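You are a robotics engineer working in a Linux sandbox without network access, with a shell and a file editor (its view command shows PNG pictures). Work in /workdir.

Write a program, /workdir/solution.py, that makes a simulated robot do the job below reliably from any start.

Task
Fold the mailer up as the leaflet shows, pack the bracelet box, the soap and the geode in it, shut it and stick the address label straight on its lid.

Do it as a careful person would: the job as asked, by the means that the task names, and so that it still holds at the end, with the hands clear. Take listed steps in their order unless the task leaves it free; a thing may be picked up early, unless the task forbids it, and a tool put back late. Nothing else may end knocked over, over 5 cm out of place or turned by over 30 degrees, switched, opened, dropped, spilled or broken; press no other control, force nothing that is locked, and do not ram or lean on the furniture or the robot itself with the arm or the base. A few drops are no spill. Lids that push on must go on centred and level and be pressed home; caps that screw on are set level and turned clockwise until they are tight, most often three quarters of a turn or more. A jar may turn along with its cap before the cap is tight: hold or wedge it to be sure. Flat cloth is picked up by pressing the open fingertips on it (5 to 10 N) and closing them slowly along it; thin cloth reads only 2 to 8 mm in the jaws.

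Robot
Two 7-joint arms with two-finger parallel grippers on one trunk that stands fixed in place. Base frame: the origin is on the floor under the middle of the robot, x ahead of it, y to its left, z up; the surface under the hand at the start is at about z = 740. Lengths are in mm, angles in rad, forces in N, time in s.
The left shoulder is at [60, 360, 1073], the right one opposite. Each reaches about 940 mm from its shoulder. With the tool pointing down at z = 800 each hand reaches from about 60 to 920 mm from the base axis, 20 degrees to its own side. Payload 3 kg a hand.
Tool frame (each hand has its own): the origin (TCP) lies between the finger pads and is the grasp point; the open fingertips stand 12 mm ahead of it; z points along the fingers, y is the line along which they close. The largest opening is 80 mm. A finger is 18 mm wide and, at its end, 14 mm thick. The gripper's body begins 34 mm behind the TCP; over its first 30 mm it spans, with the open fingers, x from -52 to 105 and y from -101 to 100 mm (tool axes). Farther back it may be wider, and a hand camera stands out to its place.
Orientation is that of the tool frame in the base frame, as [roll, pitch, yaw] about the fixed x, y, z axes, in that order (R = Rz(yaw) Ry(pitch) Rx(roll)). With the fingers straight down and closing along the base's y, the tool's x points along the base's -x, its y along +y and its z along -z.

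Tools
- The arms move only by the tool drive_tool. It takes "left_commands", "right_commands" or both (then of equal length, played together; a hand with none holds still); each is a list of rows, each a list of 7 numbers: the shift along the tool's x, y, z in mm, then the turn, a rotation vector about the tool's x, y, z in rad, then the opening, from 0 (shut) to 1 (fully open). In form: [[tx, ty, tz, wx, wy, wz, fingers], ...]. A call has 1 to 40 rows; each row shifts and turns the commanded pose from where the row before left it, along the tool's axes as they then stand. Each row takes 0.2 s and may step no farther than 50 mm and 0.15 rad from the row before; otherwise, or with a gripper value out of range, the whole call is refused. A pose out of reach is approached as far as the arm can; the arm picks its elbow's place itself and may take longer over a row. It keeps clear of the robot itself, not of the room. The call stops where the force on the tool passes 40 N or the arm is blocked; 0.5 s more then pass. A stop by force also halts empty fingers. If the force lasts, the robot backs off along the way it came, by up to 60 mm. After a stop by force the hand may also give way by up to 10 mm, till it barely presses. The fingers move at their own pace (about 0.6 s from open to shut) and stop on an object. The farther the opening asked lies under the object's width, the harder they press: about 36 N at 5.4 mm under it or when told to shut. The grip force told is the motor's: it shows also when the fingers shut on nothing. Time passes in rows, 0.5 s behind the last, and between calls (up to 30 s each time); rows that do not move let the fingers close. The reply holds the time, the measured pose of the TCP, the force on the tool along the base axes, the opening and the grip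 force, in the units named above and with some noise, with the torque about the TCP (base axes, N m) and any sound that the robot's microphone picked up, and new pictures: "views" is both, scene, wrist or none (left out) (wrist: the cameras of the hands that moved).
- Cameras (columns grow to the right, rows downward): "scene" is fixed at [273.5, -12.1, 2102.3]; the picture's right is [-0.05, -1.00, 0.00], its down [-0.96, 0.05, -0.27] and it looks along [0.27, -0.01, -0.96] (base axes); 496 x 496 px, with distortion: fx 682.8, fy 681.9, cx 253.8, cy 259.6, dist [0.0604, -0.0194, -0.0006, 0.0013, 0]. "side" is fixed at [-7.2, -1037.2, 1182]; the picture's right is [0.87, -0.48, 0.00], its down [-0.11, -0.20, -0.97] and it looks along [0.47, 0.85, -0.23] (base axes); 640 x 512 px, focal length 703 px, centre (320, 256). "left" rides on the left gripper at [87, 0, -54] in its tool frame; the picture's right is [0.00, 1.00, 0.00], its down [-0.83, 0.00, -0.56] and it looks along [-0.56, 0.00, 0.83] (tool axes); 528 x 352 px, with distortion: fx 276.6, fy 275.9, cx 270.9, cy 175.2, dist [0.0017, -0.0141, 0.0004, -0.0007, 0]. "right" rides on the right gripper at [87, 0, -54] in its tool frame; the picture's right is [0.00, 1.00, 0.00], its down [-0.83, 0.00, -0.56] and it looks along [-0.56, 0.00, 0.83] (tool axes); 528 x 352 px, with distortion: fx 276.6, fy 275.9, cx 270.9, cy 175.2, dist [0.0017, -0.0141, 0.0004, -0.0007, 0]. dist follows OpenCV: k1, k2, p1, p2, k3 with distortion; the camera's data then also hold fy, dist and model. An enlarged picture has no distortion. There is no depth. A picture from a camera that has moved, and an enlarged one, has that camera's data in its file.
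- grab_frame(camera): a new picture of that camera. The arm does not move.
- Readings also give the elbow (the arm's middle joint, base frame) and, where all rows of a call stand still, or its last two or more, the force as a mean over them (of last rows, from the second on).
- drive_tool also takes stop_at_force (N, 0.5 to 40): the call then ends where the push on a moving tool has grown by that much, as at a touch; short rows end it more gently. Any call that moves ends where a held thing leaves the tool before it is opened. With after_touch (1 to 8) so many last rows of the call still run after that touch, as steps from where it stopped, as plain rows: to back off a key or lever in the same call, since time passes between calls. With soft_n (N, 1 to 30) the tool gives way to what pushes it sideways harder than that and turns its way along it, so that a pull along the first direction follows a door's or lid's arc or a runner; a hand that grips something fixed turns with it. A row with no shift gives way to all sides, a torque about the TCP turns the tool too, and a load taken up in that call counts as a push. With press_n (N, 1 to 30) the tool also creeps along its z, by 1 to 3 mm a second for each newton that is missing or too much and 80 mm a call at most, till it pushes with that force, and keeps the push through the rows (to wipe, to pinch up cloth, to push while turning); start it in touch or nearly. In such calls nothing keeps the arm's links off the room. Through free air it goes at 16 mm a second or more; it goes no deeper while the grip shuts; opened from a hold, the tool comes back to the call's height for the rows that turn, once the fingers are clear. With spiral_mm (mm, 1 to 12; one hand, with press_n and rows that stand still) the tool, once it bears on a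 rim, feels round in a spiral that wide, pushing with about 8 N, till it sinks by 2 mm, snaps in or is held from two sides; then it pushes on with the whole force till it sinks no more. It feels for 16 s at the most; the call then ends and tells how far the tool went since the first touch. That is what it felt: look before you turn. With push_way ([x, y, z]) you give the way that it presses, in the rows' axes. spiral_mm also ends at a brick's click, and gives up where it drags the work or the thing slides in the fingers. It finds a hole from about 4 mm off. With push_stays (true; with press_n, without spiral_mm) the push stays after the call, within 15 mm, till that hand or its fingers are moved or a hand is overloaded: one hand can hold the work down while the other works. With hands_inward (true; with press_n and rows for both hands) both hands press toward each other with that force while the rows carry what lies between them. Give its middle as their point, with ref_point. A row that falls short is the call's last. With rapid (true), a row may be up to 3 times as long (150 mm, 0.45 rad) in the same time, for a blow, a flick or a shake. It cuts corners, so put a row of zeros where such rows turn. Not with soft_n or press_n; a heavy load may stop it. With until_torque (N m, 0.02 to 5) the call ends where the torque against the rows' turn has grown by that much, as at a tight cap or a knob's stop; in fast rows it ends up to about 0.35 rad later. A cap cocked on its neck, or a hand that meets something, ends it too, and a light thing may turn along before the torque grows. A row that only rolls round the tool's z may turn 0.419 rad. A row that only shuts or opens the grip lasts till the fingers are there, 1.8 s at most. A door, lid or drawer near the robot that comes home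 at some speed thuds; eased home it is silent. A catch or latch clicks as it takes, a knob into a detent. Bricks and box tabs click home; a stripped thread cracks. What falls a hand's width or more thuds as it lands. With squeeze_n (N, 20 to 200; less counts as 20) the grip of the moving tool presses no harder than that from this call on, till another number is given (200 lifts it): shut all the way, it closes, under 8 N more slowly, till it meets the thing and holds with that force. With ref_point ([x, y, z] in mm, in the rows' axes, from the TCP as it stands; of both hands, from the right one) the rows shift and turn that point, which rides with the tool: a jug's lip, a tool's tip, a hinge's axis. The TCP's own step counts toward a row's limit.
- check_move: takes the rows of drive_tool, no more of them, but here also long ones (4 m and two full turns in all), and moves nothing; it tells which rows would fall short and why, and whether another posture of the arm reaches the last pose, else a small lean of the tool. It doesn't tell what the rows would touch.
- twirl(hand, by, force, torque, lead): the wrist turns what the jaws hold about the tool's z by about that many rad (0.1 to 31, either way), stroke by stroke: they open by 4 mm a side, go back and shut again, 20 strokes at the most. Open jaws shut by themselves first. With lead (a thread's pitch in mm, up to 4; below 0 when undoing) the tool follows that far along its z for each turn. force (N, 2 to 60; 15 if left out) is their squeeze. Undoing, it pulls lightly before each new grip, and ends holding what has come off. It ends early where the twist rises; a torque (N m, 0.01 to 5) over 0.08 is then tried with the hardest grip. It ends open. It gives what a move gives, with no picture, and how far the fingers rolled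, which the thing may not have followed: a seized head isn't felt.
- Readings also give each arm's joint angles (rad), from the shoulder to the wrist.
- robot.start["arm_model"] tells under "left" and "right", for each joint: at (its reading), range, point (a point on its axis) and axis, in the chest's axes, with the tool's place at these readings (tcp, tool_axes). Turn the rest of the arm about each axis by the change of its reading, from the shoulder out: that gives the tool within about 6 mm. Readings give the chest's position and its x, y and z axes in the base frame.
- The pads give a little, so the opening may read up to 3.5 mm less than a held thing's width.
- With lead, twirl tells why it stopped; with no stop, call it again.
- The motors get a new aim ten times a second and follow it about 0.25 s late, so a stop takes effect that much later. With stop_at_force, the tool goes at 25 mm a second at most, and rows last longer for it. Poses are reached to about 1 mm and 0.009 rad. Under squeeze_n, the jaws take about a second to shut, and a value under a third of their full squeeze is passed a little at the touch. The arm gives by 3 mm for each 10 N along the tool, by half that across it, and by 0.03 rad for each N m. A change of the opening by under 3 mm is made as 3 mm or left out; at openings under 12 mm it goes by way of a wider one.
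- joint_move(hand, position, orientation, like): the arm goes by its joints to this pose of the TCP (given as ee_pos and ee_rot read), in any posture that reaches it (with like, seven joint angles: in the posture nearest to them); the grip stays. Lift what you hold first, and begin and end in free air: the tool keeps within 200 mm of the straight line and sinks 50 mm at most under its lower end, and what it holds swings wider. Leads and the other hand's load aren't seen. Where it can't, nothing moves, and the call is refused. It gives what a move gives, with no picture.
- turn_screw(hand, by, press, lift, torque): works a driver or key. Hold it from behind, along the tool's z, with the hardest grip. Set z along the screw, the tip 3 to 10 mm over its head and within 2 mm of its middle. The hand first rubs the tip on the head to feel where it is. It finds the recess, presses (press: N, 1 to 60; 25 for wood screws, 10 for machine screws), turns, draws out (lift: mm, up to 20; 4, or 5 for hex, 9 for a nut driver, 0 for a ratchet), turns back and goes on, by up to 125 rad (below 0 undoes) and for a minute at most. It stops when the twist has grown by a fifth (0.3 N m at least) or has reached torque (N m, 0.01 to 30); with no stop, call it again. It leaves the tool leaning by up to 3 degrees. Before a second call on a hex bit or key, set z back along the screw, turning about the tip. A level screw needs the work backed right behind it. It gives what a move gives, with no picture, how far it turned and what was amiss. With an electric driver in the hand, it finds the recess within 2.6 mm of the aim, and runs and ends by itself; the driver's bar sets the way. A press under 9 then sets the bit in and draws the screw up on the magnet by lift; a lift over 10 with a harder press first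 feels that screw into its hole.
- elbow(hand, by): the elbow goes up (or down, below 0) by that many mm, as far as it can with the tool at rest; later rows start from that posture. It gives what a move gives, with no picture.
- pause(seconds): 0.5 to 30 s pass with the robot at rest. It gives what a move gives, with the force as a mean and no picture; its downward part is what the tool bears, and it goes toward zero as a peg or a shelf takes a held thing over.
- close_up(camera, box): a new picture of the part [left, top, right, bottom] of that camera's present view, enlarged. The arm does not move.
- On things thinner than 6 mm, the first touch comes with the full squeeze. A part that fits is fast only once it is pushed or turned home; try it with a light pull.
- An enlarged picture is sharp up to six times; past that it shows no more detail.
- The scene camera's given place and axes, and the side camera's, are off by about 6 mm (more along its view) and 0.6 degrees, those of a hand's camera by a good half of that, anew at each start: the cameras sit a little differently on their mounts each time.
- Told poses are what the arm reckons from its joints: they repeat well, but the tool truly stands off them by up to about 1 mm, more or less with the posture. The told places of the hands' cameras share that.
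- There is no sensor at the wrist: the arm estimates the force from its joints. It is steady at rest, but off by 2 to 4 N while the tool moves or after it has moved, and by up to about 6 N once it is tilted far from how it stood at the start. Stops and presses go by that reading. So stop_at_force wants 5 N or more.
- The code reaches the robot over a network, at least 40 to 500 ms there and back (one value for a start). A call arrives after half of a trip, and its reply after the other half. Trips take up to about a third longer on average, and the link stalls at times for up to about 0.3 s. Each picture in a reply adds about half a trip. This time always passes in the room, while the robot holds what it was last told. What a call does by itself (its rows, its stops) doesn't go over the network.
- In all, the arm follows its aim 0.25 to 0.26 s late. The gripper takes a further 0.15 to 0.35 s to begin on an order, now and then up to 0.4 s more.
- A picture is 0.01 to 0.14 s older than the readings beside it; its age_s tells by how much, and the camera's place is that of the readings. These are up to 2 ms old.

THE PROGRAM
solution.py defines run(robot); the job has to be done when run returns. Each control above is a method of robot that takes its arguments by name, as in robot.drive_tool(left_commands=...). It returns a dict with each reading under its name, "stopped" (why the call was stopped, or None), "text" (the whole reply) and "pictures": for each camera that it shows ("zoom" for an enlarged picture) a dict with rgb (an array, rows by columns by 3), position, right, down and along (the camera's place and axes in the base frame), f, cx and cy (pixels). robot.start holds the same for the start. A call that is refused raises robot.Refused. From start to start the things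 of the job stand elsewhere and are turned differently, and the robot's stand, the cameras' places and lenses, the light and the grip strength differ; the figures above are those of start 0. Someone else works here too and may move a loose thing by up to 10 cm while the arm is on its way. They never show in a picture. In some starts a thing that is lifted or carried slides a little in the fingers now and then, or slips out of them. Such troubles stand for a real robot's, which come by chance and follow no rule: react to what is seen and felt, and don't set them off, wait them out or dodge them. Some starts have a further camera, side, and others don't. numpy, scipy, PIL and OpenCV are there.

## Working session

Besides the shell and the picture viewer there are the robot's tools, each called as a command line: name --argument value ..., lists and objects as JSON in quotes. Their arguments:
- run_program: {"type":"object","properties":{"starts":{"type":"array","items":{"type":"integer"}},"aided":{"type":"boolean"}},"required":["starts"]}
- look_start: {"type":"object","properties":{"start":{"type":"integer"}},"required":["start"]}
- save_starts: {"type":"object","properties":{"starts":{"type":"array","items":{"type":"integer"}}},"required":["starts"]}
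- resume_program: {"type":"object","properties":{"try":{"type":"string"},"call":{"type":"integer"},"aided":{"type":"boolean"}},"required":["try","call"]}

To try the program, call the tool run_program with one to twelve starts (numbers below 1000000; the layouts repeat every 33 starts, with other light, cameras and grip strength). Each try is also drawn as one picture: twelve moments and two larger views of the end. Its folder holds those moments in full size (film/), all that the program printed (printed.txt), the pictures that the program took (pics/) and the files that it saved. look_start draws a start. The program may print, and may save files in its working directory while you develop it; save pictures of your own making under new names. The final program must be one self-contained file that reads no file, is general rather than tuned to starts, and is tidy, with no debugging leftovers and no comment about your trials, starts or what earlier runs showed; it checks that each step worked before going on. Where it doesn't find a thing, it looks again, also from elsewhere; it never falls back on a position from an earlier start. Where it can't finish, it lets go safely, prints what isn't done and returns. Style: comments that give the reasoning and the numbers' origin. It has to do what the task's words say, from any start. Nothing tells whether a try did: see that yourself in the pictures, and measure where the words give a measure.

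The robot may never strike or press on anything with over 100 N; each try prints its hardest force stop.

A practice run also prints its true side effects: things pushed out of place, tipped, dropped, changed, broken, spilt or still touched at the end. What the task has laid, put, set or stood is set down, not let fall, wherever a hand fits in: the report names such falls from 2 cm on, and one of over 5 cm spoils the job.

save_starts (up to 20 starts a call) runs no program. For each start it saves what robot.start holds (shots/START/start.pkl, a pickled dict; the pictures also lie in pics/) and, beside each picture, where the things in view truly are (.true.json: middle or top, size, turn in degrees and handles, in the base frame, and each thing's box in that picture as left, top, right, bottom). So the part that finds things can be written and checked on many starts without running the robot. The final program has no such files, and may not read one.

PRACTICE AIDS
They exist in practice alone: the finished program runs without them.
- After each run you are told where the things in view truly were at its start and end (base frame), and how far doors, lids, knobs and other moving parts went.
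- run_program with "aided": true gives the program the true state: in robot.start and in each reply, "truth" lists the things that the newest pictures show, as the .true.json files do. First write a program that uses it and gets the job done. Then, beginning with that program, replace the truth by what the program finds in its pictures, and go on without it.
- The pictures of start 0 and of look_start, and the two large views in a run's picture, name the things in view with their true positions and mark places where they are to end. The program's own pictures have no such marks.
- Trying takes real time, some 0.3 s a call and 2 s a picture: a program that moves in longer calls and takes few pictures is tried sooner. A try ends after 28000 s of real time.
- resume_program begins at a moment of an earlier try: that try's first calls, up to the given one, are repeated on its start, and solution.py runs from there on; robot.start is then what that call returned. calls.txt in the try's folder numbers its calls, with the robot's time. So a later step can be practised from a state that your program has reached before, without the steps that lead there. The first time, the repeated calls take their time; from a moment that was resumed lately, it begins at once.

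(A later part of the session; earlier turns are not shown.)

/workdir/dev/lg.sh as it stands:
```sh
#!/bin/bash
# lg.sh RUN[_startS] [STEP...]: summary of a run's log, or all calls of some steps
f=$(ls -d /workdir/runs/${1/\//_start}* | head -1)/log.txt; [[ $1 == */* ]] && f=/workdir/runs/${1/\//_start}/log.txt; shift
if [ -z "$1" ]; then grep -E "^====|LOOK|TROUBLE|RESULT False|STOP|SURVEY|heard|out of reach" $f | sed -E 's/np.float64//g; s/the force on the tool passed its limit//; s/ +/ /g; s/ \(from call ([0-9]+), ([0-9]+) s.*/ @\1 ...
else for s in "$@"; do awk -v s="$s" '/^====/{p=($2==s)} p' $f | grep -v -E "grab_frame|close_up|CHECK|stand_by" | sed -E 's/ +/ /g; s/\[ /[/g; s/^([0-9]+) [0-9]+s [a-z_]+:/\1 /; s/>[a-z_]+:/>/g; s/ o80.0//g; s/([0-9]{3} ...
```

run_program --starts '[20,53,21,54,55,57,59,60,61,62]' --aided true

```text
start 20: the program ran to its end; ended at 1307 s after 701 calls; force stops 0; side effects: none; picture: runs/113_start20/film.png
truly, at the start (base frame, mm): mailer middle [631.0, 166.0, 742.0], turned -57.0 degrees; bracelet box middle [627.0, 408.0, 749.0], turned 41.0 degrees; mailer inside top [634.0, 168.0, 743.0], turned -57.0 degrees; soap middle [838.0, 294.0, 752.0], turned 30.0 degrees; geode middle [773.0, 400.0, 749.0], turned 62.0 degrees; address label middle [501.0, -211.0, 815.0], turned -96.0 degrees; mailer left inner wall middle [528.0, 322.0, 742.0], turned to -0.0 degrees (shut 90.0, open 0.0); mailer right front ear middle [626.0, 26.0, 741.0], turned to -0.0 degrees (shut 90.0, open 0.0); label feeder middle [560.0, -217.0, 777.0], turned -96.0 degrees; mailer left wall top middle [546.0, 295.0, 742.0], turned to -0.0 degrees (shut 90.0, open 0.0); mailer front wall middle [562.0, 120.0, 741.0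], turned to 0.0 degrees (shut 90.0, open 0.0); mailer left back ear middle [636.0, 306.0, 742.0], turned to 0.0 degrees (shut 90.0, open 0.0); mailer left outer wall middle [563.0, 268.0, 742.0], turned to -0.0 degrees (shut 90.0, open 0.0); candle cup middle [522.0, 706.0, 754.0], turned 90.0 degrees; red candle middle [619.0, 704.0, 774.0], turned -90.0 degrees; mailer right outer wall middle [699.0, 64.0, 742.0], turned to -0.0 degrees (shut 90.0, open 0.0)
truly, at the end (base frame, mm): mailer middle [581.0, 165.0, 741.0], turned -90.0 degrees; bracelet box middle [581.0, 207.0, 752.0], turned 89.0 degrees; mailer inside top [585.0, 165.0, 743.0], turned -90.0 degrees; soap middle [608.0, 142.0, 752.0], turned -1.0 degrees; geode middle [562.0, 139.0, 752.0], turned -9.0 degrees; address label middle [583.0, 152.0, 799.0], turned -90.0 degrees; mailer left wall top middle [582.0, 255.0, 799.0], turned to 93.5 degrees (shut 90.0, open 0.0); mailer right wall top middle [581.0, 74.0, 800.0], turned to 88.2 degrees (shut 90.0, open 0.0); mailer left front ear middle [551.0, 255.0, 769.0], turned to 89.5 degrees (shut 90.0, open 0.0); mailer left lid wing middle [582.0, 247.0, 776.0], turned to 89.1 degrees (shut 90.0, open 0.0); mailer right front ear middle [551.0, 75.0, 769.0], turned to 89.5 degrees (shut 90.0, open 0.0); mailer right lid wing middle [582.0, 82.0, 776.0], turned to 88.9 degrees (shut 90.0, open 0.0); mailer left outer wall middle [582.0, 258.0, 771.0], turned to 89.5 degrees (shut 90.0, open 0.0); mailer right outer wall middle [581.0, 71.0, 771.0], turned to 89.5 degrees (shut 90.0, open 0.0); mailer left inner wall middle [582.0, 251.0, 771.0], turned to 85.8 degrees (shut 90.0, open 0.0); mailer right inner wall middle [581.0, 78.0, 771.0],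 turned to 91.1 degrees (shut 90.0, open 0.0)
truly, parts that move: mailer left inner wall turns from 90 (shut) to 0 (open) degrees: -0 at the start, -0 to 108.6 on the way, 85.8 at the end; mailer right front ear turns from 90 (shut) to 0 (open) degrees: -0 at the start, -4.8 to 142.6 on the way, 89.5 at the end; mailer left wall top turns from 90 (shut) to 0 (open) degrees: -0 at the start, -0.4 to 99.1 on the way, 93.5 at the end; mailer front wall turns from 90 (shut) to 0 (open) degrees: 0 at the start, 0 to 137.1 on the way, 89.3 at the end; mailer left back ear turns from 90 (shut) to 0 (open) degrees: 0 at the start, 0 to 140.9 on the way, 89.5 at the end; mailer left outer wall turns from 90 (shut) to 0 (open) degrees: -0 at the start, -0.2 to 90.4 on the way, 89.5 at the end; mailer right outer wall turns from 90 (shut) to 0 (open) degrees: -0 at the start, -0.2 to 90.4 on the way, 89.5 at the end; mailer left front ear turns from 90 (shut) to 0 (open) degrees: -0 at the start, -4.8 to 142.2 on the way, 89.5 at the end
ALL DONE
701 calls, 1306 s, real 1456 s

start 53: the program ran to its end; ended at 1221 s after 698 calls; force stops 1, the hardest at 49 N; side effects: none; picture: runs/113_start53/film.png
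truly, at the start (base frame, mm): mailer middle [631.0, 166.0, 742.0], turned -57.0 degrees; bracelet box middle [627.0, 408.0, 749.0], turned 41.0 degrees; mailer inside top [634.0, 168.0, 743.0], turned -57.0 degrees; soap middle [838.0, 294.0, 752.0], turned 30.0 degrees; geode middle [773.0, 400.0, 749.0], turned 62.0 degrees; address label middle [501.0, -211.0, 815.0], turned -96.0 degrees; label feeder middle [560.0, -217.0, 777.0], turned -96.0 degrees; mailer left inner wall middle [528.0, 322.0, 742.0], turned to -0.0 degrees (shut 90.0, open 0.0); mailer right front ear middle [626.0, 26.0, 741.0], turned to -0.0 degrees (shut 90.0, open 0.0); mailer left wall top middle [546.0, 295.0, 742.0], turned to -0.0 degrees (shut 90.0, open 0.0); mailer right inner wall middle [734.0, 10.0, 742.0], turned to 0.0 degrees (shut 90.0, open 0.0); mailer left outer wall middle [563.0, 268.0, 742.0], turned to -0.0 degrees (shut 90.0, open 0.0); mailer right wall top middle [716.0, 37.0, 742.0], turned to -0.0 degrees (shut 90.0, open 0.0); mailer left front ear middle [500.0, 216.0, 741.0], turned to -0.0 degrees (shut 90.0, open 0.0); mailer right outer wall middle [699.0, 64.0, 742.0], turned to -0.0 degrees (shut 90.0, open 0.0); mailer left back ear middle [636.0, 306.0, 742.0], turned to 0.0 degrees (shut 90.0, open 0.0)
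truly, at the end (base frame, mm): mailer middle [599.0, 165.0, 741.0], turned -90.0 degrees; bracelet box middle [597.0, 208.0, 752.0], turned 91.0 degrees; mailer inside top [603.0, 165.0, 743.0], turned -90.0 degrees; soap middle [626.0, 142.0, 752.0], turned 0.0 degrees; geode middle [579.0, 139.0, 752.0], turned -9.0 degrees; address label middle [600.0, 153.0, 799.0], turned -88.0 degrees; mailer left wall top middle [599.0, 255.0, 800.0], turned to 89.9 degrees (shut 90.0, open 0.0); mailer right wall top middle [600.0, 75.0, 800.0], turned to 88.1 degrees (shut 90.0, open 0.0); mailer left front ear middle [568.0, 255.0, 769.0], turned to 89.5 degrees (shut 90.0, open 0.0); mailer left lid wing middle [600.0, 247.0, 776.0], turned to 88.9 degrees (shut 90.0, open 0.0); mailer right front ear middle [569.0, 74.0, 769.0], turned to 89.5 degrees (shut 90.0, open 0.0); mailer right lid wing middle [601.0, 82.0, 776.0], turned to 88.9 degrees (shut 90.0, open 0.0); mailer left outer wall middle [599.0, 258.0, 771.0], turned to 89.5 degrees (shut 90.0, open 0.0); mailer right outer wall middle [600.0, 71.0, 771.0], turned to 89.5 degrees (shut 90.0, open 0.0); mailer left inner wall middle [599.0, 251.0, 771.0], turned to 89.4 degrees (shut 90.0, open 0.0); mailer right inner wall middle [600.0, 78.0, 771.0], turned to 91.2 degrees (shut 90.0, open 0.0)
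truly, parts that move: mailer left inner wall turns from 90 (shut) to 0 (open) degrees: -0 at the start, -0 to 107.5 on the way, 89.4 at the end; mailer right front ear turns from 90 (shut) to 0 (open) degrees: -0 at the start, -0.6 to 142 on the way, 89.5 at the end; mailer left wall top turns from 90 (shut) to 0 (open) degrees: -0 at the start, -0.4 to 98.8 on the way, 89.9 at the end; mailer right inner wall turns from 90 (shut) to 0 (open) degrees: 0 at the start, 0 to 111.1 on the way, 91.2 at the end; mailer left outer wall turns from 90 (shut) to 0 (open) degrees: -0 at the start, -0.1 to 90.4 on the way, 89.5 at the end; mailer right wall top turns from 90 (shut) to 0 (open) degrees: -0 at the start, -0.3 to 98.2 on the way, 88.1 at the end; mailer left front ear turns from 90 (shut) to 0 (open) degrees: -0 at the start, -0.6 to 142.7 on the way, 89.5 at the end; mailer right outer wall turns from 90 (shut) to 0 (open) degrees: -0 at the start, -0 to 90.4 on the way, 89.5 at the end
ALL DONE
698 calls, 1221 s, real 1377 s

start 21: the program ran to its end; ended at 1481 s after 817 calls; force stops 3, the hardest at 46 N; side effects: none; picture: runs/113_start21/film.png
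truly, at the start (base frame, mm): mailer middle [482.0, 166.0, 742.0], turned -110.0 degrees; bracelet box middle [579.0, 340.0, 752.0], turned 149.0 degrees; mailer inside top [486.0, 164.0, 743.0], turned -110.0 degrees; soap middle [522.0, 462.0, 749.0], turned 142.0 degrees; geode middle [723.0, 357.0, 749.0], turned 112.0 degrees; address label middle [481.0, -299.0, 815.0], turned -64.0 degrees; mailer left inner wall middle [547.0, 341.0, 741.0], turned to 0.0 degrees (shut 90.0, open 0.0); mailer right lid wing middle [601.0, 12.0, 741.0], turned to 0.0 degrees (shut 90.0, open 0.0); mailer left wall top middle [536.0, 311.0, 741.0], turned to 0.0 degrees (shut 90.0, open 0.0); mailer left front ear middle [445.0, 301.0, 742.0], turned to -0.0 degrees (shut 90.0, open 0.0); mailer left outer wall middle [525.0, 280.0, 741.0], turned to -0.0 degrees (shut 90.0, open 0.0); mailer right back ear middle [519.0, 31.0, 741.0], turned to 0.0 degrees (shut 90.0, open 0.0); mailer lid middle [636.0, 108.0, 741.0], turned to -0.0 degrees (shut 90.0, open 0.0); mailer tuck flap middle [709.0, 81.0, 741.0], turned to -0.0 degrees (shut 90.0, open 0.0); red candle middle [519.0, 654.0, 774.0], turned -90.0 degrees; mailer back wall middle [560.0, 137.0, 741.0], turned to 0.0 degrees (shut 90.0, open 0.0)
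truly, at the end (base frame, mm): mailer middle [527.0, 128.0, 741.0], turned -89.0 degrees; bracelet box middle [526.0, 172.0, 752.0], turned 91.0 degrees; mailer inside top [531.0, 128.0, 743.0], turned -89.0 degrees; soap middle [555.0, 105.0, 752.0], turned 1.0 degrees; geode middle [508.0, 101.0, 752.0], turned -9.0 degrees; address label middle [530.0, 116.0, 799.0], turned -89.0 degrees; mailer left wall top middle [526.0, 218.0, 799.0], turned to 92.6 degrees (shut 90.0, open 0.0); mailer right wall top middle [528.0, 38.0, 800.0], turned to 89.3 degrees (shut 90.0, open 0.0); mailer left front ear middle [496.0, 218.0, 769.0], turned to 89.5 degrees (shut 90.0, open 0.0); mailer left lid wing middle [527.0, 211.0, 776.0], turned to 88.9 degrees (shut 90.0, open 0.0); mailer right front ear middle [497.0, 38.0, 769.0], turned to 89.5 degrees (shut 90.0, open 0.0); mailer left outer wall middle [526.0, 222.0, 771.0], turned to 89.5 degrees (shut 90.0, open 0.0); mailer right lid wing middle [529.0, 46.0, 776.0], turned to 88.9 degrees (shut 90.0, open 0.0); mailer right outer wall middle [528.0, 35.0, 771.0], turned to 89.5 degrees (shut 90.0, open 0.0); mailer left inner wall middle [526.0, 215.0, 771.0], turned to 86.7 degrees (shut 90.0, open 0.0); mailer right inner wall middle [528.0, 42.0, 771.0], turned to 90.0 degrees (shut 90.0, open 0.0)
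truly, parts that move: mailer left inner wall turns from 90 (shut) to 0 (open) degrees: 0 at the start, 0 to 106.2 on the way, 86.7 at the end; mailer right lid wing turns from 90 (shut) to 0 (open) degrees: 0 at the start, 0 to 149.1 on the way, 88.9 at the end; mailer left wall top turns from 90 (shut) to 0 (open) degrees: 0 at the start, -0.5 to 99.1 on the way, 92.6 at the end; mailer left front ear turns from 90 (shut) to 0 (open) degrees: -0 at the start, -3.3 to 142 on the way, 89.5 at the end; mailer left outer wall turns from 90 (shut) to 0 (open) degrees: -0 at the start, -0.2 to 90.4 on the way, 89.5 at the end; mailer right back ear turns from 90 (shut) to 0 (open) degrees: 0 at the start, 0 to 140 on the way, 89.5 at the end; mailer lid turns from 90 (shut) to 0 (open) degrees: -0 at the start, -41.1 to 91.5 on the way, 91.3 at the end; mailer tuck flap turns from 90 (shut) to 0 (open) degrees: -0 at the start, -0 to 143.8 on the way, 88.2 at the end
fold the front wall: not right yet
pack the geode: the thing slipped out of the fingers
ALL DONE
817 calls, 1480 s, real 1613 s

start 54: the program ran to its end; ended at 1228 s after 726 calls; force stops 0; side effects: none; picture: runs/113_start54/film.png
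truly, at the start (base frame, mm): mailer middle [482.0, 166.0, 742.0], turned -110.0 degrees; bracelet box middle [579.0, 340.0, 752.0], turned 150.0 degrees; mailer inside top [486.0, 164.0, 743.0], turned -110.0 degrees; soap middle [521.0, 462.0, 749.0], turned 142.0 degrees; geode middle [723.0, 358.0, 749.0], turned 112.0 degrees; address label middle [481.0, -299.0, 815.0], turned -64.0 degrees; mailer left front ear middle [445.0, 301.0, 742.0], turned to -0.0 degrees (shut 90.0, open 0.0); mailer left wall top middle [536.0, 311.0, 741.0], turned to 0.0 degrees (shut 90.0, open 0.0); mailer left inner wall middle [547.0, 341.0, 741.0], turned to 0.0 degrees (shut 90.0, open 0.0); mailer left outer wall middle [525.0, 281.0, 741.0], turned to -0.0 degrees (shut 90.0, open 0.0); mailer front wall middle [404.0, 195.0, 742.0], turned to -0.0 degrees (shut 90.0, open 0.0); mailer right inner wall middle [417.0, -9.0, 742.0], turned to 0.0 degrees (shut 90.0, open 0.0); mailer right wall top middle [428.0, 21.0, 742.0], turned to 0.0 degrees (shut 90.0, open 0.0); mailer right outer wall middle [439.0, 51.0, 742.0], turned to -0.0 degrees (shut 90.0, open 0.0); mailer right back ear middle [519.0, 31.0, 741.0], turned to 0.0 degrees (shut 90.0, open 0.0); mailer right front ear middle [366.0, 88.0, 742.0], turned to -0.0 degrees (shut 90.0, open 0.0)
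truly, at the end (base frame, mm): mailer middle [525.0, 126.0, 741.0], turned -86.0 degrees; bracelet box middle [521.0, 168.0, 752.0], turned 93.0 degrees; mailer inside top [529.0, 127.0, 743.0], turned -86.0 degrees; soap middle [554.0, 105.0, 752.0], turned 3.0 degrees; geode middle [505.0, 99.0, 752.0], turned -5.0 degrees; address label middle [527.0, 115.0, 799.0], turned -85.0 degrees; mailer left wall top middle [519.0, 216.0, 799.0], turned to 93.2 degrees (shut 90.0, open 0.0); mailer right wall top middle [531.0, 36.0, 800.0], turned to 88.4 degrees (shut 90.0, open 0.0); mailer left lid wing middle [520.0, 207.0, 776.0], turned to 92.4 degrees (shut 90.0, open 0.0); mailer left front ear middle [488.0, 214.0, 769.0], turned to 89.5 degrees (shut 90.0, open 0.0); mailer left outer wall middle [518.0, 220.0, 771.0], turned to 89.5 degrees (shut 90.0, open 0.0); mailer right front ear middle [500.0, 34.0, 769.0], turned to 89.5 degrees (shut 90.0, open 0.0); mailer right lid wing middle [531.0, 44.0, 776.0], turned to 88.9 degrees (shut 90.0, open 0.0); mailer left inner wall middle [519.0, 212.0, 771.0], turned to 86.0 degrees (shut 90.0, open 0.0); mailer right outer wall middle [531.0, 33.0, 771.0], turned to 89.5 degrees (shut 90.0, open 0.0); mailer right inner wall middle [531.0, 40.0, 771.0], turned to 90.9 degrees (shut 90.0, open 0.0)
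truly, parts that move: mailer left front ear turns from 90 (shut) to 0 (open) degrees: -0 at the start, -4.5 to 141.3 on the way, 89.5 at the end; mailer left wall top turns from 90 (shut) to 0 (open) degrees: 0 at the start, -0.5 to 99.2 on the way, 93.2 at the end; mailer left inner wall turns from 90 (shut) to 0 (open) degrees: 0 at the start, 0 to 107.3 on the way, 86 at the end; mailer left outer wall turns from 90 (shut) to 0 (open) degrees: -0 at the start, -0 to 90.4 on the way, 89.5 at the end; mailer front wall turns from 90 (shut) to 0 (open) degrees: -0 at the start, -0 to 136.9 on the way, 89.4 at the end; mailer right inner wall turns from 90 (shut) to 0 (open) degrees: 0 at the start, 0 to 107.4 on the way, 90.9 at the end; mailer right wall top turns from 90 (shut) to 0 (open) degrees: 0 at the start, -0.3 to 99 on the way, 88.4 at the end; mailer right outer wall turns from 90 (shut) to 0 (open) degrees: -0 at the start, -0 to 90.4 on the way, 89.5 at the end
ALL DONE
726 calls, 1227 s, real 1368 s

start 55: the program ran to its end; ended at 1529 s after 729 calls; force stops 0; side effects: none; picture: runs/113_start55/film.png
truly, at the start (base frame, mm): mailer middle [567.0, 57.0, 741.0], turned -94.0 degrees; bracelet box middle [521.0, 410.0, 749.0], turned 139.0 degrees; mailer inside top [571.0, 57.0, 743.0], turned -94.0 degrees; soap middle [547.0, 292.0, 751.0], turned -87.0 degrees; geode middle [665.0, 268.0, 749.0], turned 27.0 degrees; address label middle [462.0, -374.0, 815.0], turned -52.0 degrees; mailer right back ear middle [641.0, -62.0, 741.0], turned to 0.0 degrees (shut 90.0, open 0.0); mailer right lid wing middle [725.0, -57.0, 741.0], turned to 0.0 degrees (shut 90.0, open 0.0); mailer right inner wall middle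 [554.0, -129.0, 741.0], turned to 0.0 degrees (shut 90.0, open 0.0); mailer right wall top middle [557.0, -97.0, 741.0], turned to 0.0 degrees (shut 90.0, open 0.0); mailer right outer wall middle [559.0, -65.0, 741.0], turned to 0.0 degrees (shut 90.0, open 0.0); mailer lid middle [731.0, 46.0, 741.0], turned to -0.0 degrees (shut 90.0, open 0.0); mailer back wall middle [650.0, 51.0, 741.0], turned to -0.0 degrees (shut 90.0, open 0.0); leaflet middle [951.0, -37.0, 873.0], turned -92.0 degrees; mailer tuck flap middle [809.0, 40.0, 741.0], turned to -0.0 degrees (shut 90.0, open 0.0); mailer left front ear middle [494.0, 176.0, 741.0], turned to -0.0 degrees (shut 90.0, open 0.0)
truly, at the end (base frame, mm): mailer middle [532.0, 64.0, 741.0], turned -90.0 degrees; bracelet box middle [531.0, 108.0, 752.0], turned 90.0 degrees; mailer inside top [536.0, 64.0, 743.0], turned -90.0 degrees; soap middle [559.0, 41.0, 752.0], turned 178.0 degrees; geode middle [512.0, 38.0, 752.0], turned -14.0 degrees; address label middle [532.0, 53.0, 799.0], turned -89.0 degrees; mailer right wall top middle [532.0, -26.0, 800.0], turned to 88.2 degrees (shut 90.0, open 0.0); mailer left wall top middle [532.0, 154.0, 799.0], turned to 93.6 degrees (shut 90.0, open 0.0); mailer right front ear middle [502.0, -26.0, 769.0], turned to 89.5 degrees (shut 90.0, open 0.0); mailer left front ear middle [501.0, 154.0, 769.0], turned to 89.5 degrees (shut 90.0, open 0.0); mailer right lid wing middle [533.0, -19.0, 776.0], turned to 89.0 degrees (shut 90.0, open 0.0); mailer left lid wing middle [532.0, 146.0, 776.0], turned to 88.9 degrees (shut 90.0, open 0.0); mailer right outer wall middle [532.0, -30.0, 771.0], turned to 89.5 degrees (shut 90.0, open 0.0); mailer left outer wall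 middle [532.0, 157.0, 771.0], turned to 89.5 degrees (shut 90.0, open 0.0); mailer right inner wall middle [532.0, -23.0, 771.0], turned to 91.1 degrees (shut 90.0, open 0.0); mailer left inner wall middle [532.0, 150.0, 771.0], turned to 85.6 degrees (shut 90.0, open 0.0)
truly, parts that move: mailer right back ear turns from 90 (shut) to 0 (open) degrees: 0 at the start, 0 to 140.4 on the way, 89.5 at the end; mailer right lid wing turns from 90 (shut) to 0 (open) degrees: 0 at the start, 0 to 152 on the way, 89 at the end; mailer right inner wall turns from 90 (shut) to 0 (open) degrees: 0 at the start, 0 to 106.1 on the way, 91.1 at the end; mailer right wall top turns from 90 (shut) to 0 (open) degrees: 0 at the start, -0.3 to 99 on the way, 88.2 at the end; mailer right outer wall turns from 90 (shut) to 0 (open) degrees: 0 at the start, 0 to 90.4 on the way, 89.5 at the end; mailer lid turns from 90 (shut) to 0 (open) degrees: -0 at the start, -42.3 to 91.5 on the way, 91.5 at the end; mailer back wall turns from 90 (shut) to 0 (open) degrees: -0 at the start, -0 to 134 on the way, 91.1 at the end; mailer tuck flap turns from 90 (shut) to 0 (open) degrees: -0 at the start, -0 to 145 on the way, 88 at the end
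ALL DONE
729 calls, 1527 s, real 1577 s

start 57: the program ran to its end; ended at 1205 s after 716 calls; force stops 0; side effects: none; picture: runs/113_start57/film.png
truly, at the start (base frame, mm): mailer middle [588.0, 119.0, 742.0], turned -66.0 degrees; bracelet box middle [679.0, 480.0, 749.0], turned 14.0 degrees; mailer inside top [592.0, 121.0, 743.0], turned -66.0 degrees; soap middle [762.0, 380.0, 749.0], turned -180.0 degrees; geode middle [571.0, 449.0, 749.0], turned 125.0 degrees; address label middle [720.0, -297.0, 815.0], turned -74.0 degrees; mailer right front ear middle [560.0, -18.0, 742.0], turned to -0.0 degrees (shut 90.0, open 0.0); mailer right wall top middle [651.0, -22.0, 742.0], turned to -0.0 degrees (shut 90.0, open 0.0); mailer right inner wall middle [664.0, -52.0, 742.0], turned to -0.0 degrees (shut 90.0, open 0.0); mailer right outer wall middle [638.0, 7.0, 742.0], turned to -0.0 degrees (shut 90.0, open 0.0); mailer front wall middle [513.0, 85.0, 742.0], turned to -0.0 degrees (shut 90.0, open 0.0); mailer left inner wall middle [512.0, 290.0, 742.0], turned to -0.0 degrees (shut 90.0, open 0.0); mailer left wall top middle [525.0, 261.0, 742.0], turned to -0.0 degrees (shut 90.0, open 0.0); mailer right back ear middle [709.0, 48.0, 742.0], turned to -0.0 degrees (shut 90.0, open 0.0); mailer left outer wall middle [538.0, 231.0, 742.0], turned to -0.0 degrees (shut 90.0, open 0.0); mailer left front ear middle [467.0, 190.0, 742.0], turned to -0.0 degrees (shut 90.0, open 0.0)
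truly, at the end (base frame, mm): mailer middle [544.0, 31.0, 741.0], turned -89.0 degrees; bracelet box middle [545.0, 76.0, 752.0], turned 91.0 degrees; mailer inside top [548.0, 31.0, 743.0], turned -89.0 degrees; soap middle [573.0, 11.0, 752.0], turned -179.0 degrees; geode middle [526.0, 6.0, 752.0], turned -9.0 degrees; address label middle [545.0, 20.0, 799.0], turned -88.0 degrees; mailer right wall top middle [545.0, -59.0, 800.0], turned to 88.0 degrees (shut 90.0, open 0.0); mailer left wall top middle [543.0, 122.0, 799.0], turned to 91.9 degrees (shut 90.0, open 0.0); mailer right front ear middle [515.0, -59.0, 769.0], turned to 89.5 degrees (shut 90.0, open 0.0); mailer right lid wing middle [546.0, -51.0, 776.0], turned to 88.9 degrees (shut 90.0, open 0.0); mailer left front ear middle [512.0, 121.0, 769.0], turned to 89.5 degrees (shut 90.0, open 0.0); mailer left lid wing middle [544.0, 114.0, 776.0], turned to 88.9 degrees (shut 90.0, open 0.0); mailer right outer wall middle [545.0, -62.0, 771.0], turned to 89.5 degrees (shut 90.0, open 0.0); mailer left outer wall middle [543.0, 125.0, 771.0], turned to 89.5 degrees (shut 90.0, open 0.0); mailer right inner wall middle [545.0, -55.0, 771.0], turned to 91.3 degrees (shut 90.0, open 0.0); mailer left inner wall middle [543.0, 118.0, 771.0], turned to 87.4 degrees (shut 90.0, open 0.0)
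truly, parts that move: mailer right front ear turns from 90 (shut) to 0 (open) degrees: -0 at the start, -9.2 to 141.7 on the way, 89.5 at the end; mailer right wall top turns from 90 (shut) to 0 (open) degrees: -0 at the start, -0.3 to 99.3 on the way, 88 at the end; mailer right inner wall turns from 90 (shut) to 0 (open) degrees: -0 at the start, -0 to 109.4 on the way, 91.3 at the end; mailer right outer wall turns from 90 (shut) to 0 (open) degrees: -0 at the start, -0 to 90.4 on the way, 89.5 at the end; mailer front wall turns from 90 (shut) to 0 (open) degrees: -0 at the start, -0.1 to 139.3 on the way, 89.4 at the end; mailer left inner wall turns from 90 (shut) to 0 (open) degrees: -0 at the start, -0 to 106.7 on the way, 87.4 at the end; mailer left wall top turns from 90 (shut) to 0 (open) degrees: -0 at the start, -0.3 to 98.1 on the way, 91.9 at the end; mailer right back ear turns from 90 (shut) to 0 (open) degrees: -0 at the start, -0 to 141.5 on the way, 89.5 at the end
ALL DONE
716 calls, 1204 s, real 1329 s

start 59: the program ran to its end; ended at 1240 s after 704 calls; force stops 0; side effects: none; picture: runs/113_start59/film.png
truly, at the start (base frame, mm): mailer middle [596.0, 155.0, 741.0], turned -99.0 degrees; bracelet box middle [586.0, 499.0, 749.0], turned 135.0 degrees; mailer inside top [600.0, 155.0, 743.0], turned -99.0 degrees; soap middle [797.0, 418.0, 749.0], turned -33.0 degrees; geode middle [756.0, 308.0, 749.0], turned -94.0 degrees; address label middle [686.0, -245.0, 815.0], turned -83.0 degrees; mailer left front ear middle [533.0, 281.0, 741.0], turned to -0.0 degrees (shut 90.0, open 0.0); mailer right inner wall middle [565.0, -29.0, 741.0], turned to 0.0 degrees (shut 90.0, open 0.0); mailer right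 wall top middle [571.0, 2.0, 741.0], turned to 0.0 degrees (shut 90.0, open 0.0); mailer right outer wall middle [576.0, 34.0, 741.0], turned to -0.0 degrees (shut 90.0, open 0.0); mailer right back ear middle [658.0, 30.0, 741.0], turned to 0.0 degrees (shut 90.0, open 0.0); mailer front wall middle [514.0, 169.0, 741.0], turned to 0.0 degrees (shut 90.0, open 0.0); mailer left inner wall middle [626.0, 339.0, 741.0], turned to 0.0 degrees (shut 90.0, open 0.0); mailer left wall top middle [621.0, 308.0, 741.0], turned to 0.0 degrees (shut 90.0, open 0.0); mailer right front ear middle [497.0, 56.0, 741.0], turned to -0.0 degrees (shut 90.0, open 0.0); mailer left outer wall middle [615.0, 276.0, 741.0], turned to -0.0 degrees (shut 90.0, open 0.0)
truly, at the end (base frame, mm): mailer middle [531.0, 33.0, 741.0], turned -89.0 degrees; bracelet box middle [531.0, 75.0, 752.0], turned 91.0 degrees; mailer inside top [535.0, 33.0, 743.0], turned -89.0 degrees; soap middle [559.0, 13.0, 752.0], turned 1.0 degrees; geode middle [512.0, 8.0, 752.0], turned -179.0 degrees; address label middle [531.0, 22.0, 799.0], turned -88.0 degrees; mailer left wall top middle [529.0, 124.0, 799.0], turned to 91.2 degrees (shut 90.0, open 0.0); mailer right wall top middle [533.0, -57.0, 800.0], turned to 89.3 degrees (shut 90.0, open 0.0); mailer left front ear middle [499.0, 123.0, 769.0], turned to 89.5 degrees (shut 90.0, open 0.0); mailer right front ear middle [502.0, -57.0, 769.0], turned to 89.5 degrees (shut 90.0, open 0.0); mailer left lid wing middle [530.0, 116.0, 776.0], turned to 88.9 degrees (shut 90.0, open 0.0); mailer left outer wall middle [529.0, 127.0, 771.0], turned to 89.5 degrees (shut 90.0, open 0.0); mailer right lid wing middle [533.0, -49.0, 776.0], turned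 to 88.9 degrees (shut 90.0, open 0.0); mailer right outer wall middle [533.0, -60.0, 771.0], turned to 89.5 degrees (shut 90.0, open 0.0); mailer left inner wall middle [530.0, 120.0, 771.0], turned to 88.1 degrees (shut 90.0, open 0.0); mailer right inner wall middle [533.0, -53.0, 771.0], turned to 90.0 degrees (shut 90.0, open 0.0)
truly, parts that move: mailer left front ear turns from 90 (shut) to 0 (open) degrees: -0 at the start, -6.7 to 142.3 on the way, 89.5 at the end; mailer right inner wall turns from 90 (shut) to 0 (open) degrees: 0 at the start, 0 to 104.4 on the way, 90 at the end; mailer right wall top turns from 90 (shut) to 0 (open) degrees: 0 at the start, -0.3 to 99.1 on the way, 89.3 at the end; mailer right outer wall turns from 90 (shut) to 0 (open) degrees: -0 at the start, -0 to 90.4 on the way, 89.5 at the end; mailer right back ear turns from 90 (shut) to 0 (open) degrees: 0 at the start, 0 to 139.5 on the way, 89.5 at the end; mailer front wall turns from 90 (shut) to 0 (open) degrees: 0 at the start, 0 to 138 on the way, 89.4 at the end; mailer left inner wall turns from 90 (shut) to 0 (open) degrees: 0 at the start, 0 to 104.6 on the way, 88.1 at the end; mailer left wall top turns from 90 (shut) to 0 (open) degrees: 0 at the start, -0.4 to 99.1 on the way, 91.2 at the end
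ALL DONE
704 calls, 1239 s, real 1373 s

start 60: the program ran to its end; ended at 1321 s after 806 calls; force stops 0; side effects: none; picture: runs/113_start60/film.png
truly, at the start (base frame, mm): mailer middle [563.0, 4.0, 741.0], turned -87.0 degrees; bracelet box middle [471.0, 181.0, 752.0], turned 168.0 degrees; mailer inside top [567.0, 4.0, 743.0], turned -87.0 degrees; soap middle [674.0, 203.0, 749.0], turned -29.0 degrees; geode middle [509.0, 335.0, 749.0], turned 86.0 degrees; address label middle [618.0, -333.0, 815.0], turned -104.0 degrees; mailer right outer wall middle [569.0, -119.0, 741.0], turned to 0.0 degrees (shut 90.0, open 0.0); mailer right wall top middle [570.0, -151.0, 741.0], turned to 0.0 degrees (shut 90.0, open 0.0); mailer right front ear middle [487.0, -114.0, 741.0], turned to -0.0 degrees (shut 90.0, open 0.0); mailer right inner wall middle [572.0, -183.0, 741.0], turned to 0.0 degrees (shut 90.0, open 0.0); mailer right back ear middle [650.0, -106.0, 741.0], turned to 0.0 degrees (shut 90.0, open 0.0); mailer front wall middle [480.0, -1.0, 742.0], turned to 0.0 degrees (shut 90.0, open 0.0); mailer back wall middle [646.0, 8.0, 741.0], turned to -0.0 degrees (shut 90.0, open 0.0); mailer left inner wall middle [553.0, 190.0, 741.0], turned to 0.0 degrees (shut 90.0, open 0.0); mailer right lid wing middle [733.0, -91.0, 741.0], turned to 0.0 degrees (shut 90.0, open 0.0); mailer left wall top middle [555.0, 158.0, 741.0], turned to -0.0 degrees (shut 90.0, open 0.0)
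truly, at the end (base frame, mm): mailer middle [616.0, 45.0, 741.0], turned -90.0 degrees; bracelet box middle [616.0, 87.0, 752.0], turned 89.0 degrees; mailer inside top [620.0, 45.0, 743.0], turned -90.0 degrees; soap middle [643.0, 21.0, 752.0], turned 179.0 degrees; geode middle [598.0, 19.0, 752.0], turned 20.0 degrees; address label middle [617.0, 33.0, 799.0], turned -90.0 degrees; mailer left wall top middle [617.0, 135.0, 799.0], turned to 93.0 degrees (shut 90.0, open 0.0); mailer right wall top middle [616.0, -45.0, 800.0], turned to 90.1 degrees (shut 90.0, open 0.0); mailer left front ear middle [586.0, 135.0, 769.0], turned to 89.5 degrees (shut 90.0, open 0.0); mailer left lid wing middle [617.0, 128.0, 776.0], turned to 88.9 degrees (shut 90.0, open 0.0); mailer right front ear middle [585.0, -45.0, 769.0], turned to 89.5 degrees (shut 90.0, open 0.0); mailer right lid wing middle [617.0, -37.0, 776.0], turned to 88.9 degrees (shut 90.0, open 0.0); mailer left outer wall middle [617.0, 139.0, 771.0], turned to 89.5 degrees (shut 90.0, open 0.0); mailer right outer wall middle [616.0, -48.0, 771.0], turned to 89.5 degrees (shut 90.0, open 0.0); mailer left inner wall middle [617.0, 132.0, 771.0], turned to 86.3 degrees (shut 90.0, open 0.0); mailer right inner wall middle [616.0, -41.0, 771.0], turned to 89.2 degrees (shut 90.0, open 0.0)
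truly, parts that move: mailer right outer wall turns from 90 (shut) to 0 (open) degrees: 0 at the start, -0.1 to 90.4 on the way, 89.5 at the end; mailer right wall top turns from 90 (shut) to 0 (open) degrees: 0 at the start, -0.3 to 98.5 on the way, 90.1 at the end; mailer right front ear turns from 90 (shut) to 0 (open) degrees: -0 at the start, -4.8 to 142.2 on the way, 89.5 at the end; mailer right inner wall turns from 90 (shut) to 0 (open) degrees: 0 at the start, 0 to 107.6 on the way, 89.2 at the end; mailer right back ear turns from 90 (shut) to 0 (open) degrees: 0 at the start, 0 to 139 on the way, 89.5 at the end; mailer front wall turns from 90 (shut) to 0 (open) degrees: 0 at the start, 0 to 137.1 on the way, 89.4 at the end; mailer back wall turns from 90 (shut) to 0 (open) degrees: -0 at the start, -0 to 132.7 on the way, 91.1 at the end; mailer left inner wall turns from 90 (shut) to 0 (open) degrees: 0 at the start, 0 to 107.3 on the way, 86.3 at the end
ALL DONE
806 calls, 1320 s, real 1422 s

start 61: the program ran to its end; ended at 1262 s after 746 calls; force stops 0; side effects: none; picture: runs/113_start61/film.png
truly, at the start (base frame, mm): mailer middle [470.0, -12.0, 741.0], turned -72.0 degrees; bracelet box middle [409.0, 391.0, 749.0], turned 167.0 degrees; mailer inside top [474.0, -10.0, 743.0], turned -72.0 degrees; soap middle [496.0, 260.0, 749.0], turned 173.0 degrees; geode middle [676.0, 265.0, 749.0], turned -33.0 degrees; address label middle [538.0, -344.0, 815.0], turned -66.0 degrees; mailer right outer wall middle [508.0, -128.0, 741.0], turned to -0.0 degrees (shut 90.0, open 0.0); mailer right wall top middle [518.0, -159.0, 741.0], turned to 0.0 degrees (shut 90.0, open 0.0); mailer right back ear middle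 [583.0, -95.0, 741.0], turned to 0.0 degrees (shut 90.0, open 0.0); mailer right inner wall middle [528.0, -189.0, 741.0], turned to 0.0 degrees (shut 90.0, open 0.0); mailer right front ear middle [428.0, -145.0, 741.0], turned to -0.0 degrees (shut 90.0, open 0.0); mailer right lid wing middle [659.0, -59.0, 741.0], turned to 0.0 degrees (shut 90.0, open 0.0); label feeder middle [592.0, -319.0, 777.0], turned -66.0 degrees; mailer back wall middle [550.0, 14.0, 741.0], turned to -0.0 degrees (shut 90.0, open 0.0); mailer front wall middle [392.0, -37.0, 741.0], turned to 0.0 degrees (shut 90.0, open 0.0); mailer lid middle [627.0, 39.0, 741.0], turned to -0.0 degrees (shut 90.0, open 0.0)
truly, at the end (base frame, mm): mailer middle [533.0, 104.0, 741.0], turned -90.0 degrees; bracelet box middle [536.0, 146.0, 752.0], turned 90.0 degrees; mailer inside top [537.0, 104.0, 743.0], turned -90.0 degrees; soap middle [562.0, 84.0, 752.0], turned -180.0 degrees; geode middle [514.0, 79.0, 752.0], turned -171.0 degrees; address label middle [533.0, 92.0, 799.0], turned -88.0 degrees; mailer right wall top middle [534.0, 14.0, 800.0], turned to 89.1 degrees (shut 90.0, open 0.0); mailer left wall top middle [533.0, 195.0, 799.0], turned to 90.9 degrees (shut 90.0, open 0.0); mailer right front ear middle [503.0, 14.0, 769.0], turned to 89.5 degrees (shut 90.0, open 0.0); mailer right lid wing middle [535.0, 22.0, 776.0], turned to 88.9 degrees (shut 90.0, open 0.0); mailer left front ear middle [503.0, 194.0, 769.0], turned to 89.5 degrees (shut 90.0, open 0.0); mailer right outer wall middle [534.0, 11.0, 771.0], turned to 89.5 degrees (shut 90.0, open 0.0); mailer left lid wing middle [534.0, 187.0, 776.0], turned to 88.9 degrees (shut 90.0, open 0.0); mailer left outer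 wall middle [533.0, 198.0, 771.0], turned to 89.5 degrees (shut 90.0, open 0.0); mailer right inner wall middle [534.0, 18.0, 771.0], turned to 90.2 degrees (shut 90.0, open 0.0); mailer left inner wall middle [533.0, 191.0, 771.0], turned to 88.4 degrees (shut 90.0, open 0.0)
truly, parts that move: mailer right outer wall turns from 90 (shut) to 0 (open) degrees: -0 at the start, -0.2 to 90.5 on the way, 89.5 at the end; mailer right wall top turns from 90 (shut) to 0 (open) degrees: 0 at the start, -0.3 to 99 on the way, 89.1 at the end; mailer right back ear turns from 90 (shut) to 0 (open) degrees: 0 at the start, 0 to 137.8 on the way, 89.5 at the end; mailer right inner wall turns from 90 (shut) to 0 (open) degrees: 0 at the start, 0 to 110 on the way, 90.2 at the end; mailer right front ear turns from 90 (shut) to 0 (open) degrees: -0 at the start, -7.8 to 141.5 on the way, 89.5 at the end; mailer right lid wing turns from 90 (shut) to 0 (open) degrees: 0 at the start, 0 to 148.6 on the way, 88.9 at the end; mailer back wall turns from 90 (shut) to 0 (open) degrees: -0 at the start, -0 to 130.2 on the way, 91.1 at the end; mailer front wall turns from 90 (shut) to 0 (open) degrees: 0 at the start, 0 to 138.6 on the way, 89.4 at the end
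clear the ground: the thing slipped out of the fingers
ALL DONE
746 calls, 1261 s, real 1379 s

start 62: the program ran to its end; ended at 1436 s after 737 calls; force stops 1, the hardest at 40 N; side effects: none; picture: runs/113_start62/film.png
truly, at the start (base frame, mm): mailer middle [504.0, 17.0, 742.0], turned -94.0 degrees; bracelet box middle [443.0, 209.0, 752.0], turned 18.0 degrees; mailer inside top [508.0, 17.0, 743.0], turned -94.0 degrees; soap middle [612.0, 258.0, 749.0], turned -135.0 degrees; geode middle [709.0, 185.0, 749.0], turned -125.0 degrees; address label middle [493.0, -381.0, 815.0], turned -85.0 degrees; mailer right wall top middle [493.0, -137.0, 741.0], turned to 0.0 degrees (shut 90.0, open 0.0); mailer right inner wall middle [491.0, -169.0, 741.0], turned to 0.0 degrees (shut 90.0, open 0.0); mailer right outer wall middle [496.0, -105.0, 741.0], turned to 0.0 degrees (shut 90.0, open 0.0); mailer left inner wall middle [516.0, 204.0, 741.0], turned to 0.0 degrees (shut 90.0, open 0.0); mailer right back ear middle [578.0, -102.0, 741.0], turned to 0.0 degrees (shut 90.0, open 0.0); mailer left wall top middle [514.0, 172.0, 741.0], turned to -0.0 degrees (shut 90.0, open 0.0); mailer right front ear middle [415.0, -91.0, 741.0], turned to -0.0 degrees (shut 90.0, open 0.0); mailer left front ear middle [430.0, 136.0, 741.0], turned to -0.0 degrees (shut 90.0, open 0.0); mailer left outer wall middle [512.0, 140.0, 741.0], turned to -0.0 degrees (shut 90.0, open 0.0); mailer right lid wing middle [662.0, -97.0, 741.0], turned to 0.0 degrees (shut 90.0, open 0.0)
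truly, at the end (base frame, mm): mailer middle [535.0, 32.0, 741.0], turned -89.0 degrees; bracelet box middle [534.0, 79.0, 752.0], turned 89.0 degrees; mailer inside top [539.0, 32.0, 743.0], turned -89.0 degrees; soap middle [562.0, 13.0, 752.0], turned -179.0 degrees; geode middle [516.0, 8.0, 752.0], turned 168.0 degrees; address label middle [535.0, 21.0, 799.0], turned -87.0 degrees; mailer right wall top middle [537.0, -58.0, 800.0], turned to 90.2 degrees (shut 90.0, open 0.0); mailer left wall top middle [533.0, 122.0, 799.0], turned to 90.7 degrees (shut 90.0, open 0.0); mailer right front ear middle [506.0, -59.0, 769.0], turned to 89.5 degrees (shut 90.0, open 0.0); mailer right lid wing middle [537.0, -50.0, 776.0], turned to 89.5 degrees (shut 90.0, open 0.0); mailer right outer wall middle [537.0, -62.0, 771.0], turned to 89.5 degrees (shut 90.0, open 0.0); mailer left front ear middle [503.0, 121.0, 769.0], turned to 89.5 degrees (shut 90.0, open 0.0); mailer left lid wing middle [534.0, 114.0, 776.0], turned to 88.9 degrees (shut 90.0, open 0.0); mailer left outer wall middle [533.0, 125.0, 771.0], turned to 89.5 degrees (shut 90.0, open 0.0); mailer right inner wall middle [537.0, -54.0, 771.0], turned to 89.0 degrees (shut 90.0, open 0.0); mailer left inner wall middle [533.0, 118.0, 771.0], turned to 88.6 degrees (shut 90.0, open 0.0)
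truly, parts that move: mailer right wall top turns from 90 (shut) to 0 (open) degrees: 0 at the start, -0.3 to 99.1 on the way, 90.2 at the end; mailer right inner wall turns from 90 (shut) to 0 (open) degrees: 0 at the start, 0 to 108.6 on the way, 89 at the end; mailer right outer wall turns from 90 (shut) to 0 (open) degrees: 0 at the start, 0 to 90.4 on the way, 89.5 at the end; mailer left inner wall turns from 90 (shut) to 0 (open) degrees: 0 at the start, 0 to 104.5 on the way, 88.6 at the end; mailer right back ear turns from 90 (shut) to 0 (open) degrees: 0 at the start, 0 to 141.7 on the way, 89.5 at the end; mailer left wall top turns from 90 (shut) to 0 (open) degrees: -0 at the start, -0.4 to 98.1 on the way, 90.7 at the end; mailer right front ear turns from 90 (shut) to 0 (open) degrees: -0 at the start, -2.5 to 141 on the way, 89.5 at the end; mailer left front ear turns from 90 (shut) to 0 (open) degrees: -0 at the start, -2.5 to 142.1 on the way, 89.5 at the end
ALL DONE
737 calls, 1435 s, real 1548 s
```

```bash
cd /workdir
W=150 dev/lg.sh 113/21 16 17 | cut -c1-200 | head -70; grep -h "STOP" runs/113_start*/log.txt | cut -c1-220
```

```text
==== 16 pack the geode (from call 566, 1038 s, real 1101 s)
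570 1569>1485>1471 travel 31 |l [747 425 880.2] F[0 -1 2] e30
 GOOD geode (array([752.8, 424.3]), 30) ([754.0, 423.0, 749.0], 21.0, 0)
573 1569>1488 travel 7 |l [750 423 795.4] F[1 1 2] e-7
575 1569>1494 move 7 |l [750 423 762 ] F[1 0 2] e-8
576 1569>1495 grip 1 |l [750 422 761.7] F[1 0 2] o55.0
577 1569>1502 move 5 |l [750 422 810.8] F[1 -1 -1] o55.0
 LOOK x=519 y=133 yaw=-90 F=90 B=90 L=-23 T=20 lbe=90 lfe=90 lo=90 lt=93 li=87 rbe=90 rfe=90 ro=90 rt=93(+3.6) ri=87(-2.9) [0.1s 0.95]
583 1574 travel 32 |l [498 249 984.7] F[1 0 0] o34.3 e-11f heard: thud STOP stopped in row 22 (left hand): the held thing left the tool; the commanded
 TROUBLE the thing slipped out of the fingers
584 2167 withdraw pause |l [498 249 985 ] F[1 0 0] o0.0 e-11f |r [488 -56.4 1049.1] F[2 2 0] e2f
 LOOK x=519 y=131 yaw=-90 F=90 B=90 L=-23 T=19 lbe=90 lfe=90 lo=90 lt=93 li=87 rbe=90 rfe=90 ro=90 rt=93(+3.6) ri=87(-2.9) [0.2s 0.96]
594 1562>1459>1391 travel 13 |l [430 329 1071.8] F[1 -1 1] o79.8 e-47f |r [429 -329 1072.5] F[2 4 0] e12f
 GOOD geode None ([541.0, 283.0, 749.0], -8.0, 0)
599 1568>1732 travel 20 |l [604 322 1060.8] F[1 0 3] o79.8 e1 |r [467 106 845.4] F[3 2 1] o60.0 e-98
600 1568>1733 move 7 |r [464 105 795.2] F[3 2 0] o60.0 e-112
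601 1568>1734 grip 1 |r [464 105 794.7] F[2 2 0] o2.8
602 1568>1739 move 11 |r [464 -5. 794.9] F[2 4 -1] o2.8 e-110
603 1568>1740 grip 1 |r [464 -5.2 795.8] F[4 4 -1] o59.8
604 1568>1741 move 5 |r [464 -5.4 845.5] F[2 1 -1] o59.8
 LOOK x=517 y=21 yaw=-90 F=90 B=90 L=-22 T=19 lbe=90 lfe=90 lo=90 lt=93 li=87 rbe=90 rfe=90 ro=90 rt=93(+3.6) ri=87 [0.4s 0.96]
613 1569>1485>1471 travel 12 |l [534 283 879.9] F[0 -1 2] o79.8 e1
 GOOD geode (array([540.4, 284 ]), 0) ([541.0, 283.0, 749.0], -8.0, 0)
616 1569>1488 travel 5 |l [537 283 796 ] F[0 1 3] o79.8
618 1569>1494 move 8 |l [537 283 761.4] F[-1 1 2] o79.8 e-10
619 1569>1495 grip 1 |l [537 283 761.5] F[-1 1 2] o55.1
620 1569>1502 move 5 |l [537 284 810.7] F[0 -1 -2] o55.1
 LOOK x=517 y=22 yaw=-90 F=90 B=90 L=-22 T=20 lbe=90 lfe=90 lo=90 lt=93 li=87 rbe=90 rfe=90 ro=90 rt=93 ri=87 [0.1s 0.95]
627 1574 travel 27 |l [493 -3.9 846.9] F[0 0 0] o55.1 e-19
628 1575>1512 move 16 |l [497 -3.4 776.3] F[-1 -1 1] o55.1 e-27
629 1575>1517 grip 1 |l [497 -3.3 776.5] F[-1 -1 2] o63.1
630 1575>1518 move 8 |l [497 -3.9 846.8] F[1 0 0] o63.1 e-19
632 1583 travel 10 |l [524 -3.4 951.7] F[0 0 0] e-2
 GOOD geode (array([501.2, -3.3]), 0) ([499.0, -5.0, 752.0], -9.0, 0)
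 RESULT True
==== 17 fold the tuck flap (from call 633, 1138 s, real 1189 s)
635 1732 travel 35 |l [604 321 1063 ] F[0 0 1] e-0 |r [463 -2.6 845.4] F[0 2 0] o60.2 e-54
636 1733 move 7 |r [463 -3.8 794.8] F[2 3 -1] o60.2 e-80
637 1734 grip 1 |r [463 -3.9 794.5] F[2 3 -1] o2.8
638 1739 move 11 |r [465 104 794.5] F[2 -2 0] o2.8 e-108
639 1740 grip 1 |r [466 104 794.9] F[1 2 0] o59.9
640 1741 move 5 |r [465 103 845 ] F[2 3 -2] o59.9
 LOOK x=519 y=129 yaw=-90 F=90 B=90 L=-22 T=19 lbe=90 lfe=90 lo=90 lt=93 li=87 rbe=90 rfe=90 ro=90 rt=93(+3.7) ri=87(-3.0) [0.3s 0.96]
 LOOK x=519 y=129 yaw=-90 F=90 B=90 L=-22 T=19 lbe=90 lfe=90 lo=90 lt=93 li=87 rbe=90 rfe=90 ro=90 rt=93(+3.7) ri=87 [0.2s 0.96]
654 1965 travel 13 |l [622 130 982.3] F[0 0 2] o0.0 e12
655 1966 move 3 |l [616 129 962.4] F[1 0 3] o0.0
656 1967 move 4 |l [614 129 957.3] F[1 -1 7] o0.0
657 1969 move 33 |l [571 129 888.1] F[0 -1 7] o0.0 e16
658 1970 pause pause |l [571 129 887.6] F[0 0 6] o0.0 e16 |r [488 -60.4 1048.7] F[1 2 -1] o79.9 e-2f
659 1971 move 8 |l [569 128 961.4] F[-1 0 1] o0.0 e9
 LOOK x=520 y=129 yaw=-89 F=90 B=90 L=-23 T=84 lbe=90 lfe=90 lo=90 lt=93 li=87 rbe=90 rfe=90 ro=90 rt=93(+3.7) ri=87 [0.3s 0.97]
 RESULT True
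138 222s fold_front:1666>lift_edge:1658 move 10 |r [545.4 -31.1 773.9] F[0 0 1] o80.0 e17 STOP stopped in row 8 (left hand): the force on the tool passed its limit at 40 N (the readings
163 fold_front:1664>hold:1628 joint_move STOP REFUSED it found no way there; nothing moved
181 293s fold_front:1666>lift_edge:1658 move 10 |r [546.3 -32.6 753.5] F[ 0  0 -1] o80.0 e17 STOP stopped in row 4 (left hand): the force on the tool passed its limit at 46 N (the readings
420 796s roll_side:1909 move 1 |r [491.  107.2 771.4] F[ 1  1 -1] o9.1 STOP stopped in row 1 (left hand): the force on the tool passed its limit at 40 N (the readings
583 1063s pack:1574 travel 32 |l [498.6 249.4 984.7] F[1 0 0] o34.3 e-11f heard: thud STOP stopped in row 22 (left hand): the held thing left the tool; the commanded pose is now the
40 43s clear_ground:1544>park:1530>put:1512 move 9 |l [720.3 610.1 761.6] F[ 0 -2  4] o54.6 e-38 STOP stopped in row 9 (left hand): the force on the tool changed by as much as was asked; the c
109 156s fold_front:1666>lift_edge:1658 move 10 |r [596.7 -15.2 779.3] F[-2 -2  1] o80.1 e-34 STOP stopped in row 10 (left hand): the force on the tool passed its limit at 49 N (the reading
630 1338s shut_lid:2026 move 9 |l [493.6  63.8 828.3] F[0 1 3] o30.7 e11 STOP stopped in row 5 (left hand): the held thing left the tool; the commanded pose is now the 
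613 1046s shut_lid:2024 move 15 |l [514.1  32.1 855.9] F[-3  1  2] o29.5 e-15 STOP stopped in row 4 (left hand): the held thing left the tool; the commanded pose is now the 
703 1167s shut_lid:2024 move 15 |l [576.9  43.5 834.1] F[-1  0  2] o30.8 e-39 STOP stopped in row 13 (left hand): the held thing left the tool; the commanded pose is now the
55 71s clear_ground:1544>park:1529 travel 40 |l [685.9 283.6 807.7] F[ 1 -1 -1] o32.8 e37 STOP stopped in row 18 (left hand): the held thing left the tool; the commanded pose is now the
124 210s fold_front:1666>lift_edge:1653 move 7 |r [ 551.6 -154.7  753.8] F[-2  0  0] o80.1 e-19 STOP stopped in row 7 (left hand): the force on the tool passed its limit at 40 N (the readings
637 1262s shut_lid:2026 move 9 |l [496.7  32.3 827.2] F[2 0 1] o30.6 e1 STOP stopped in row 4 (left hand): the held thing left the tool; the commanded pose is now the 
```

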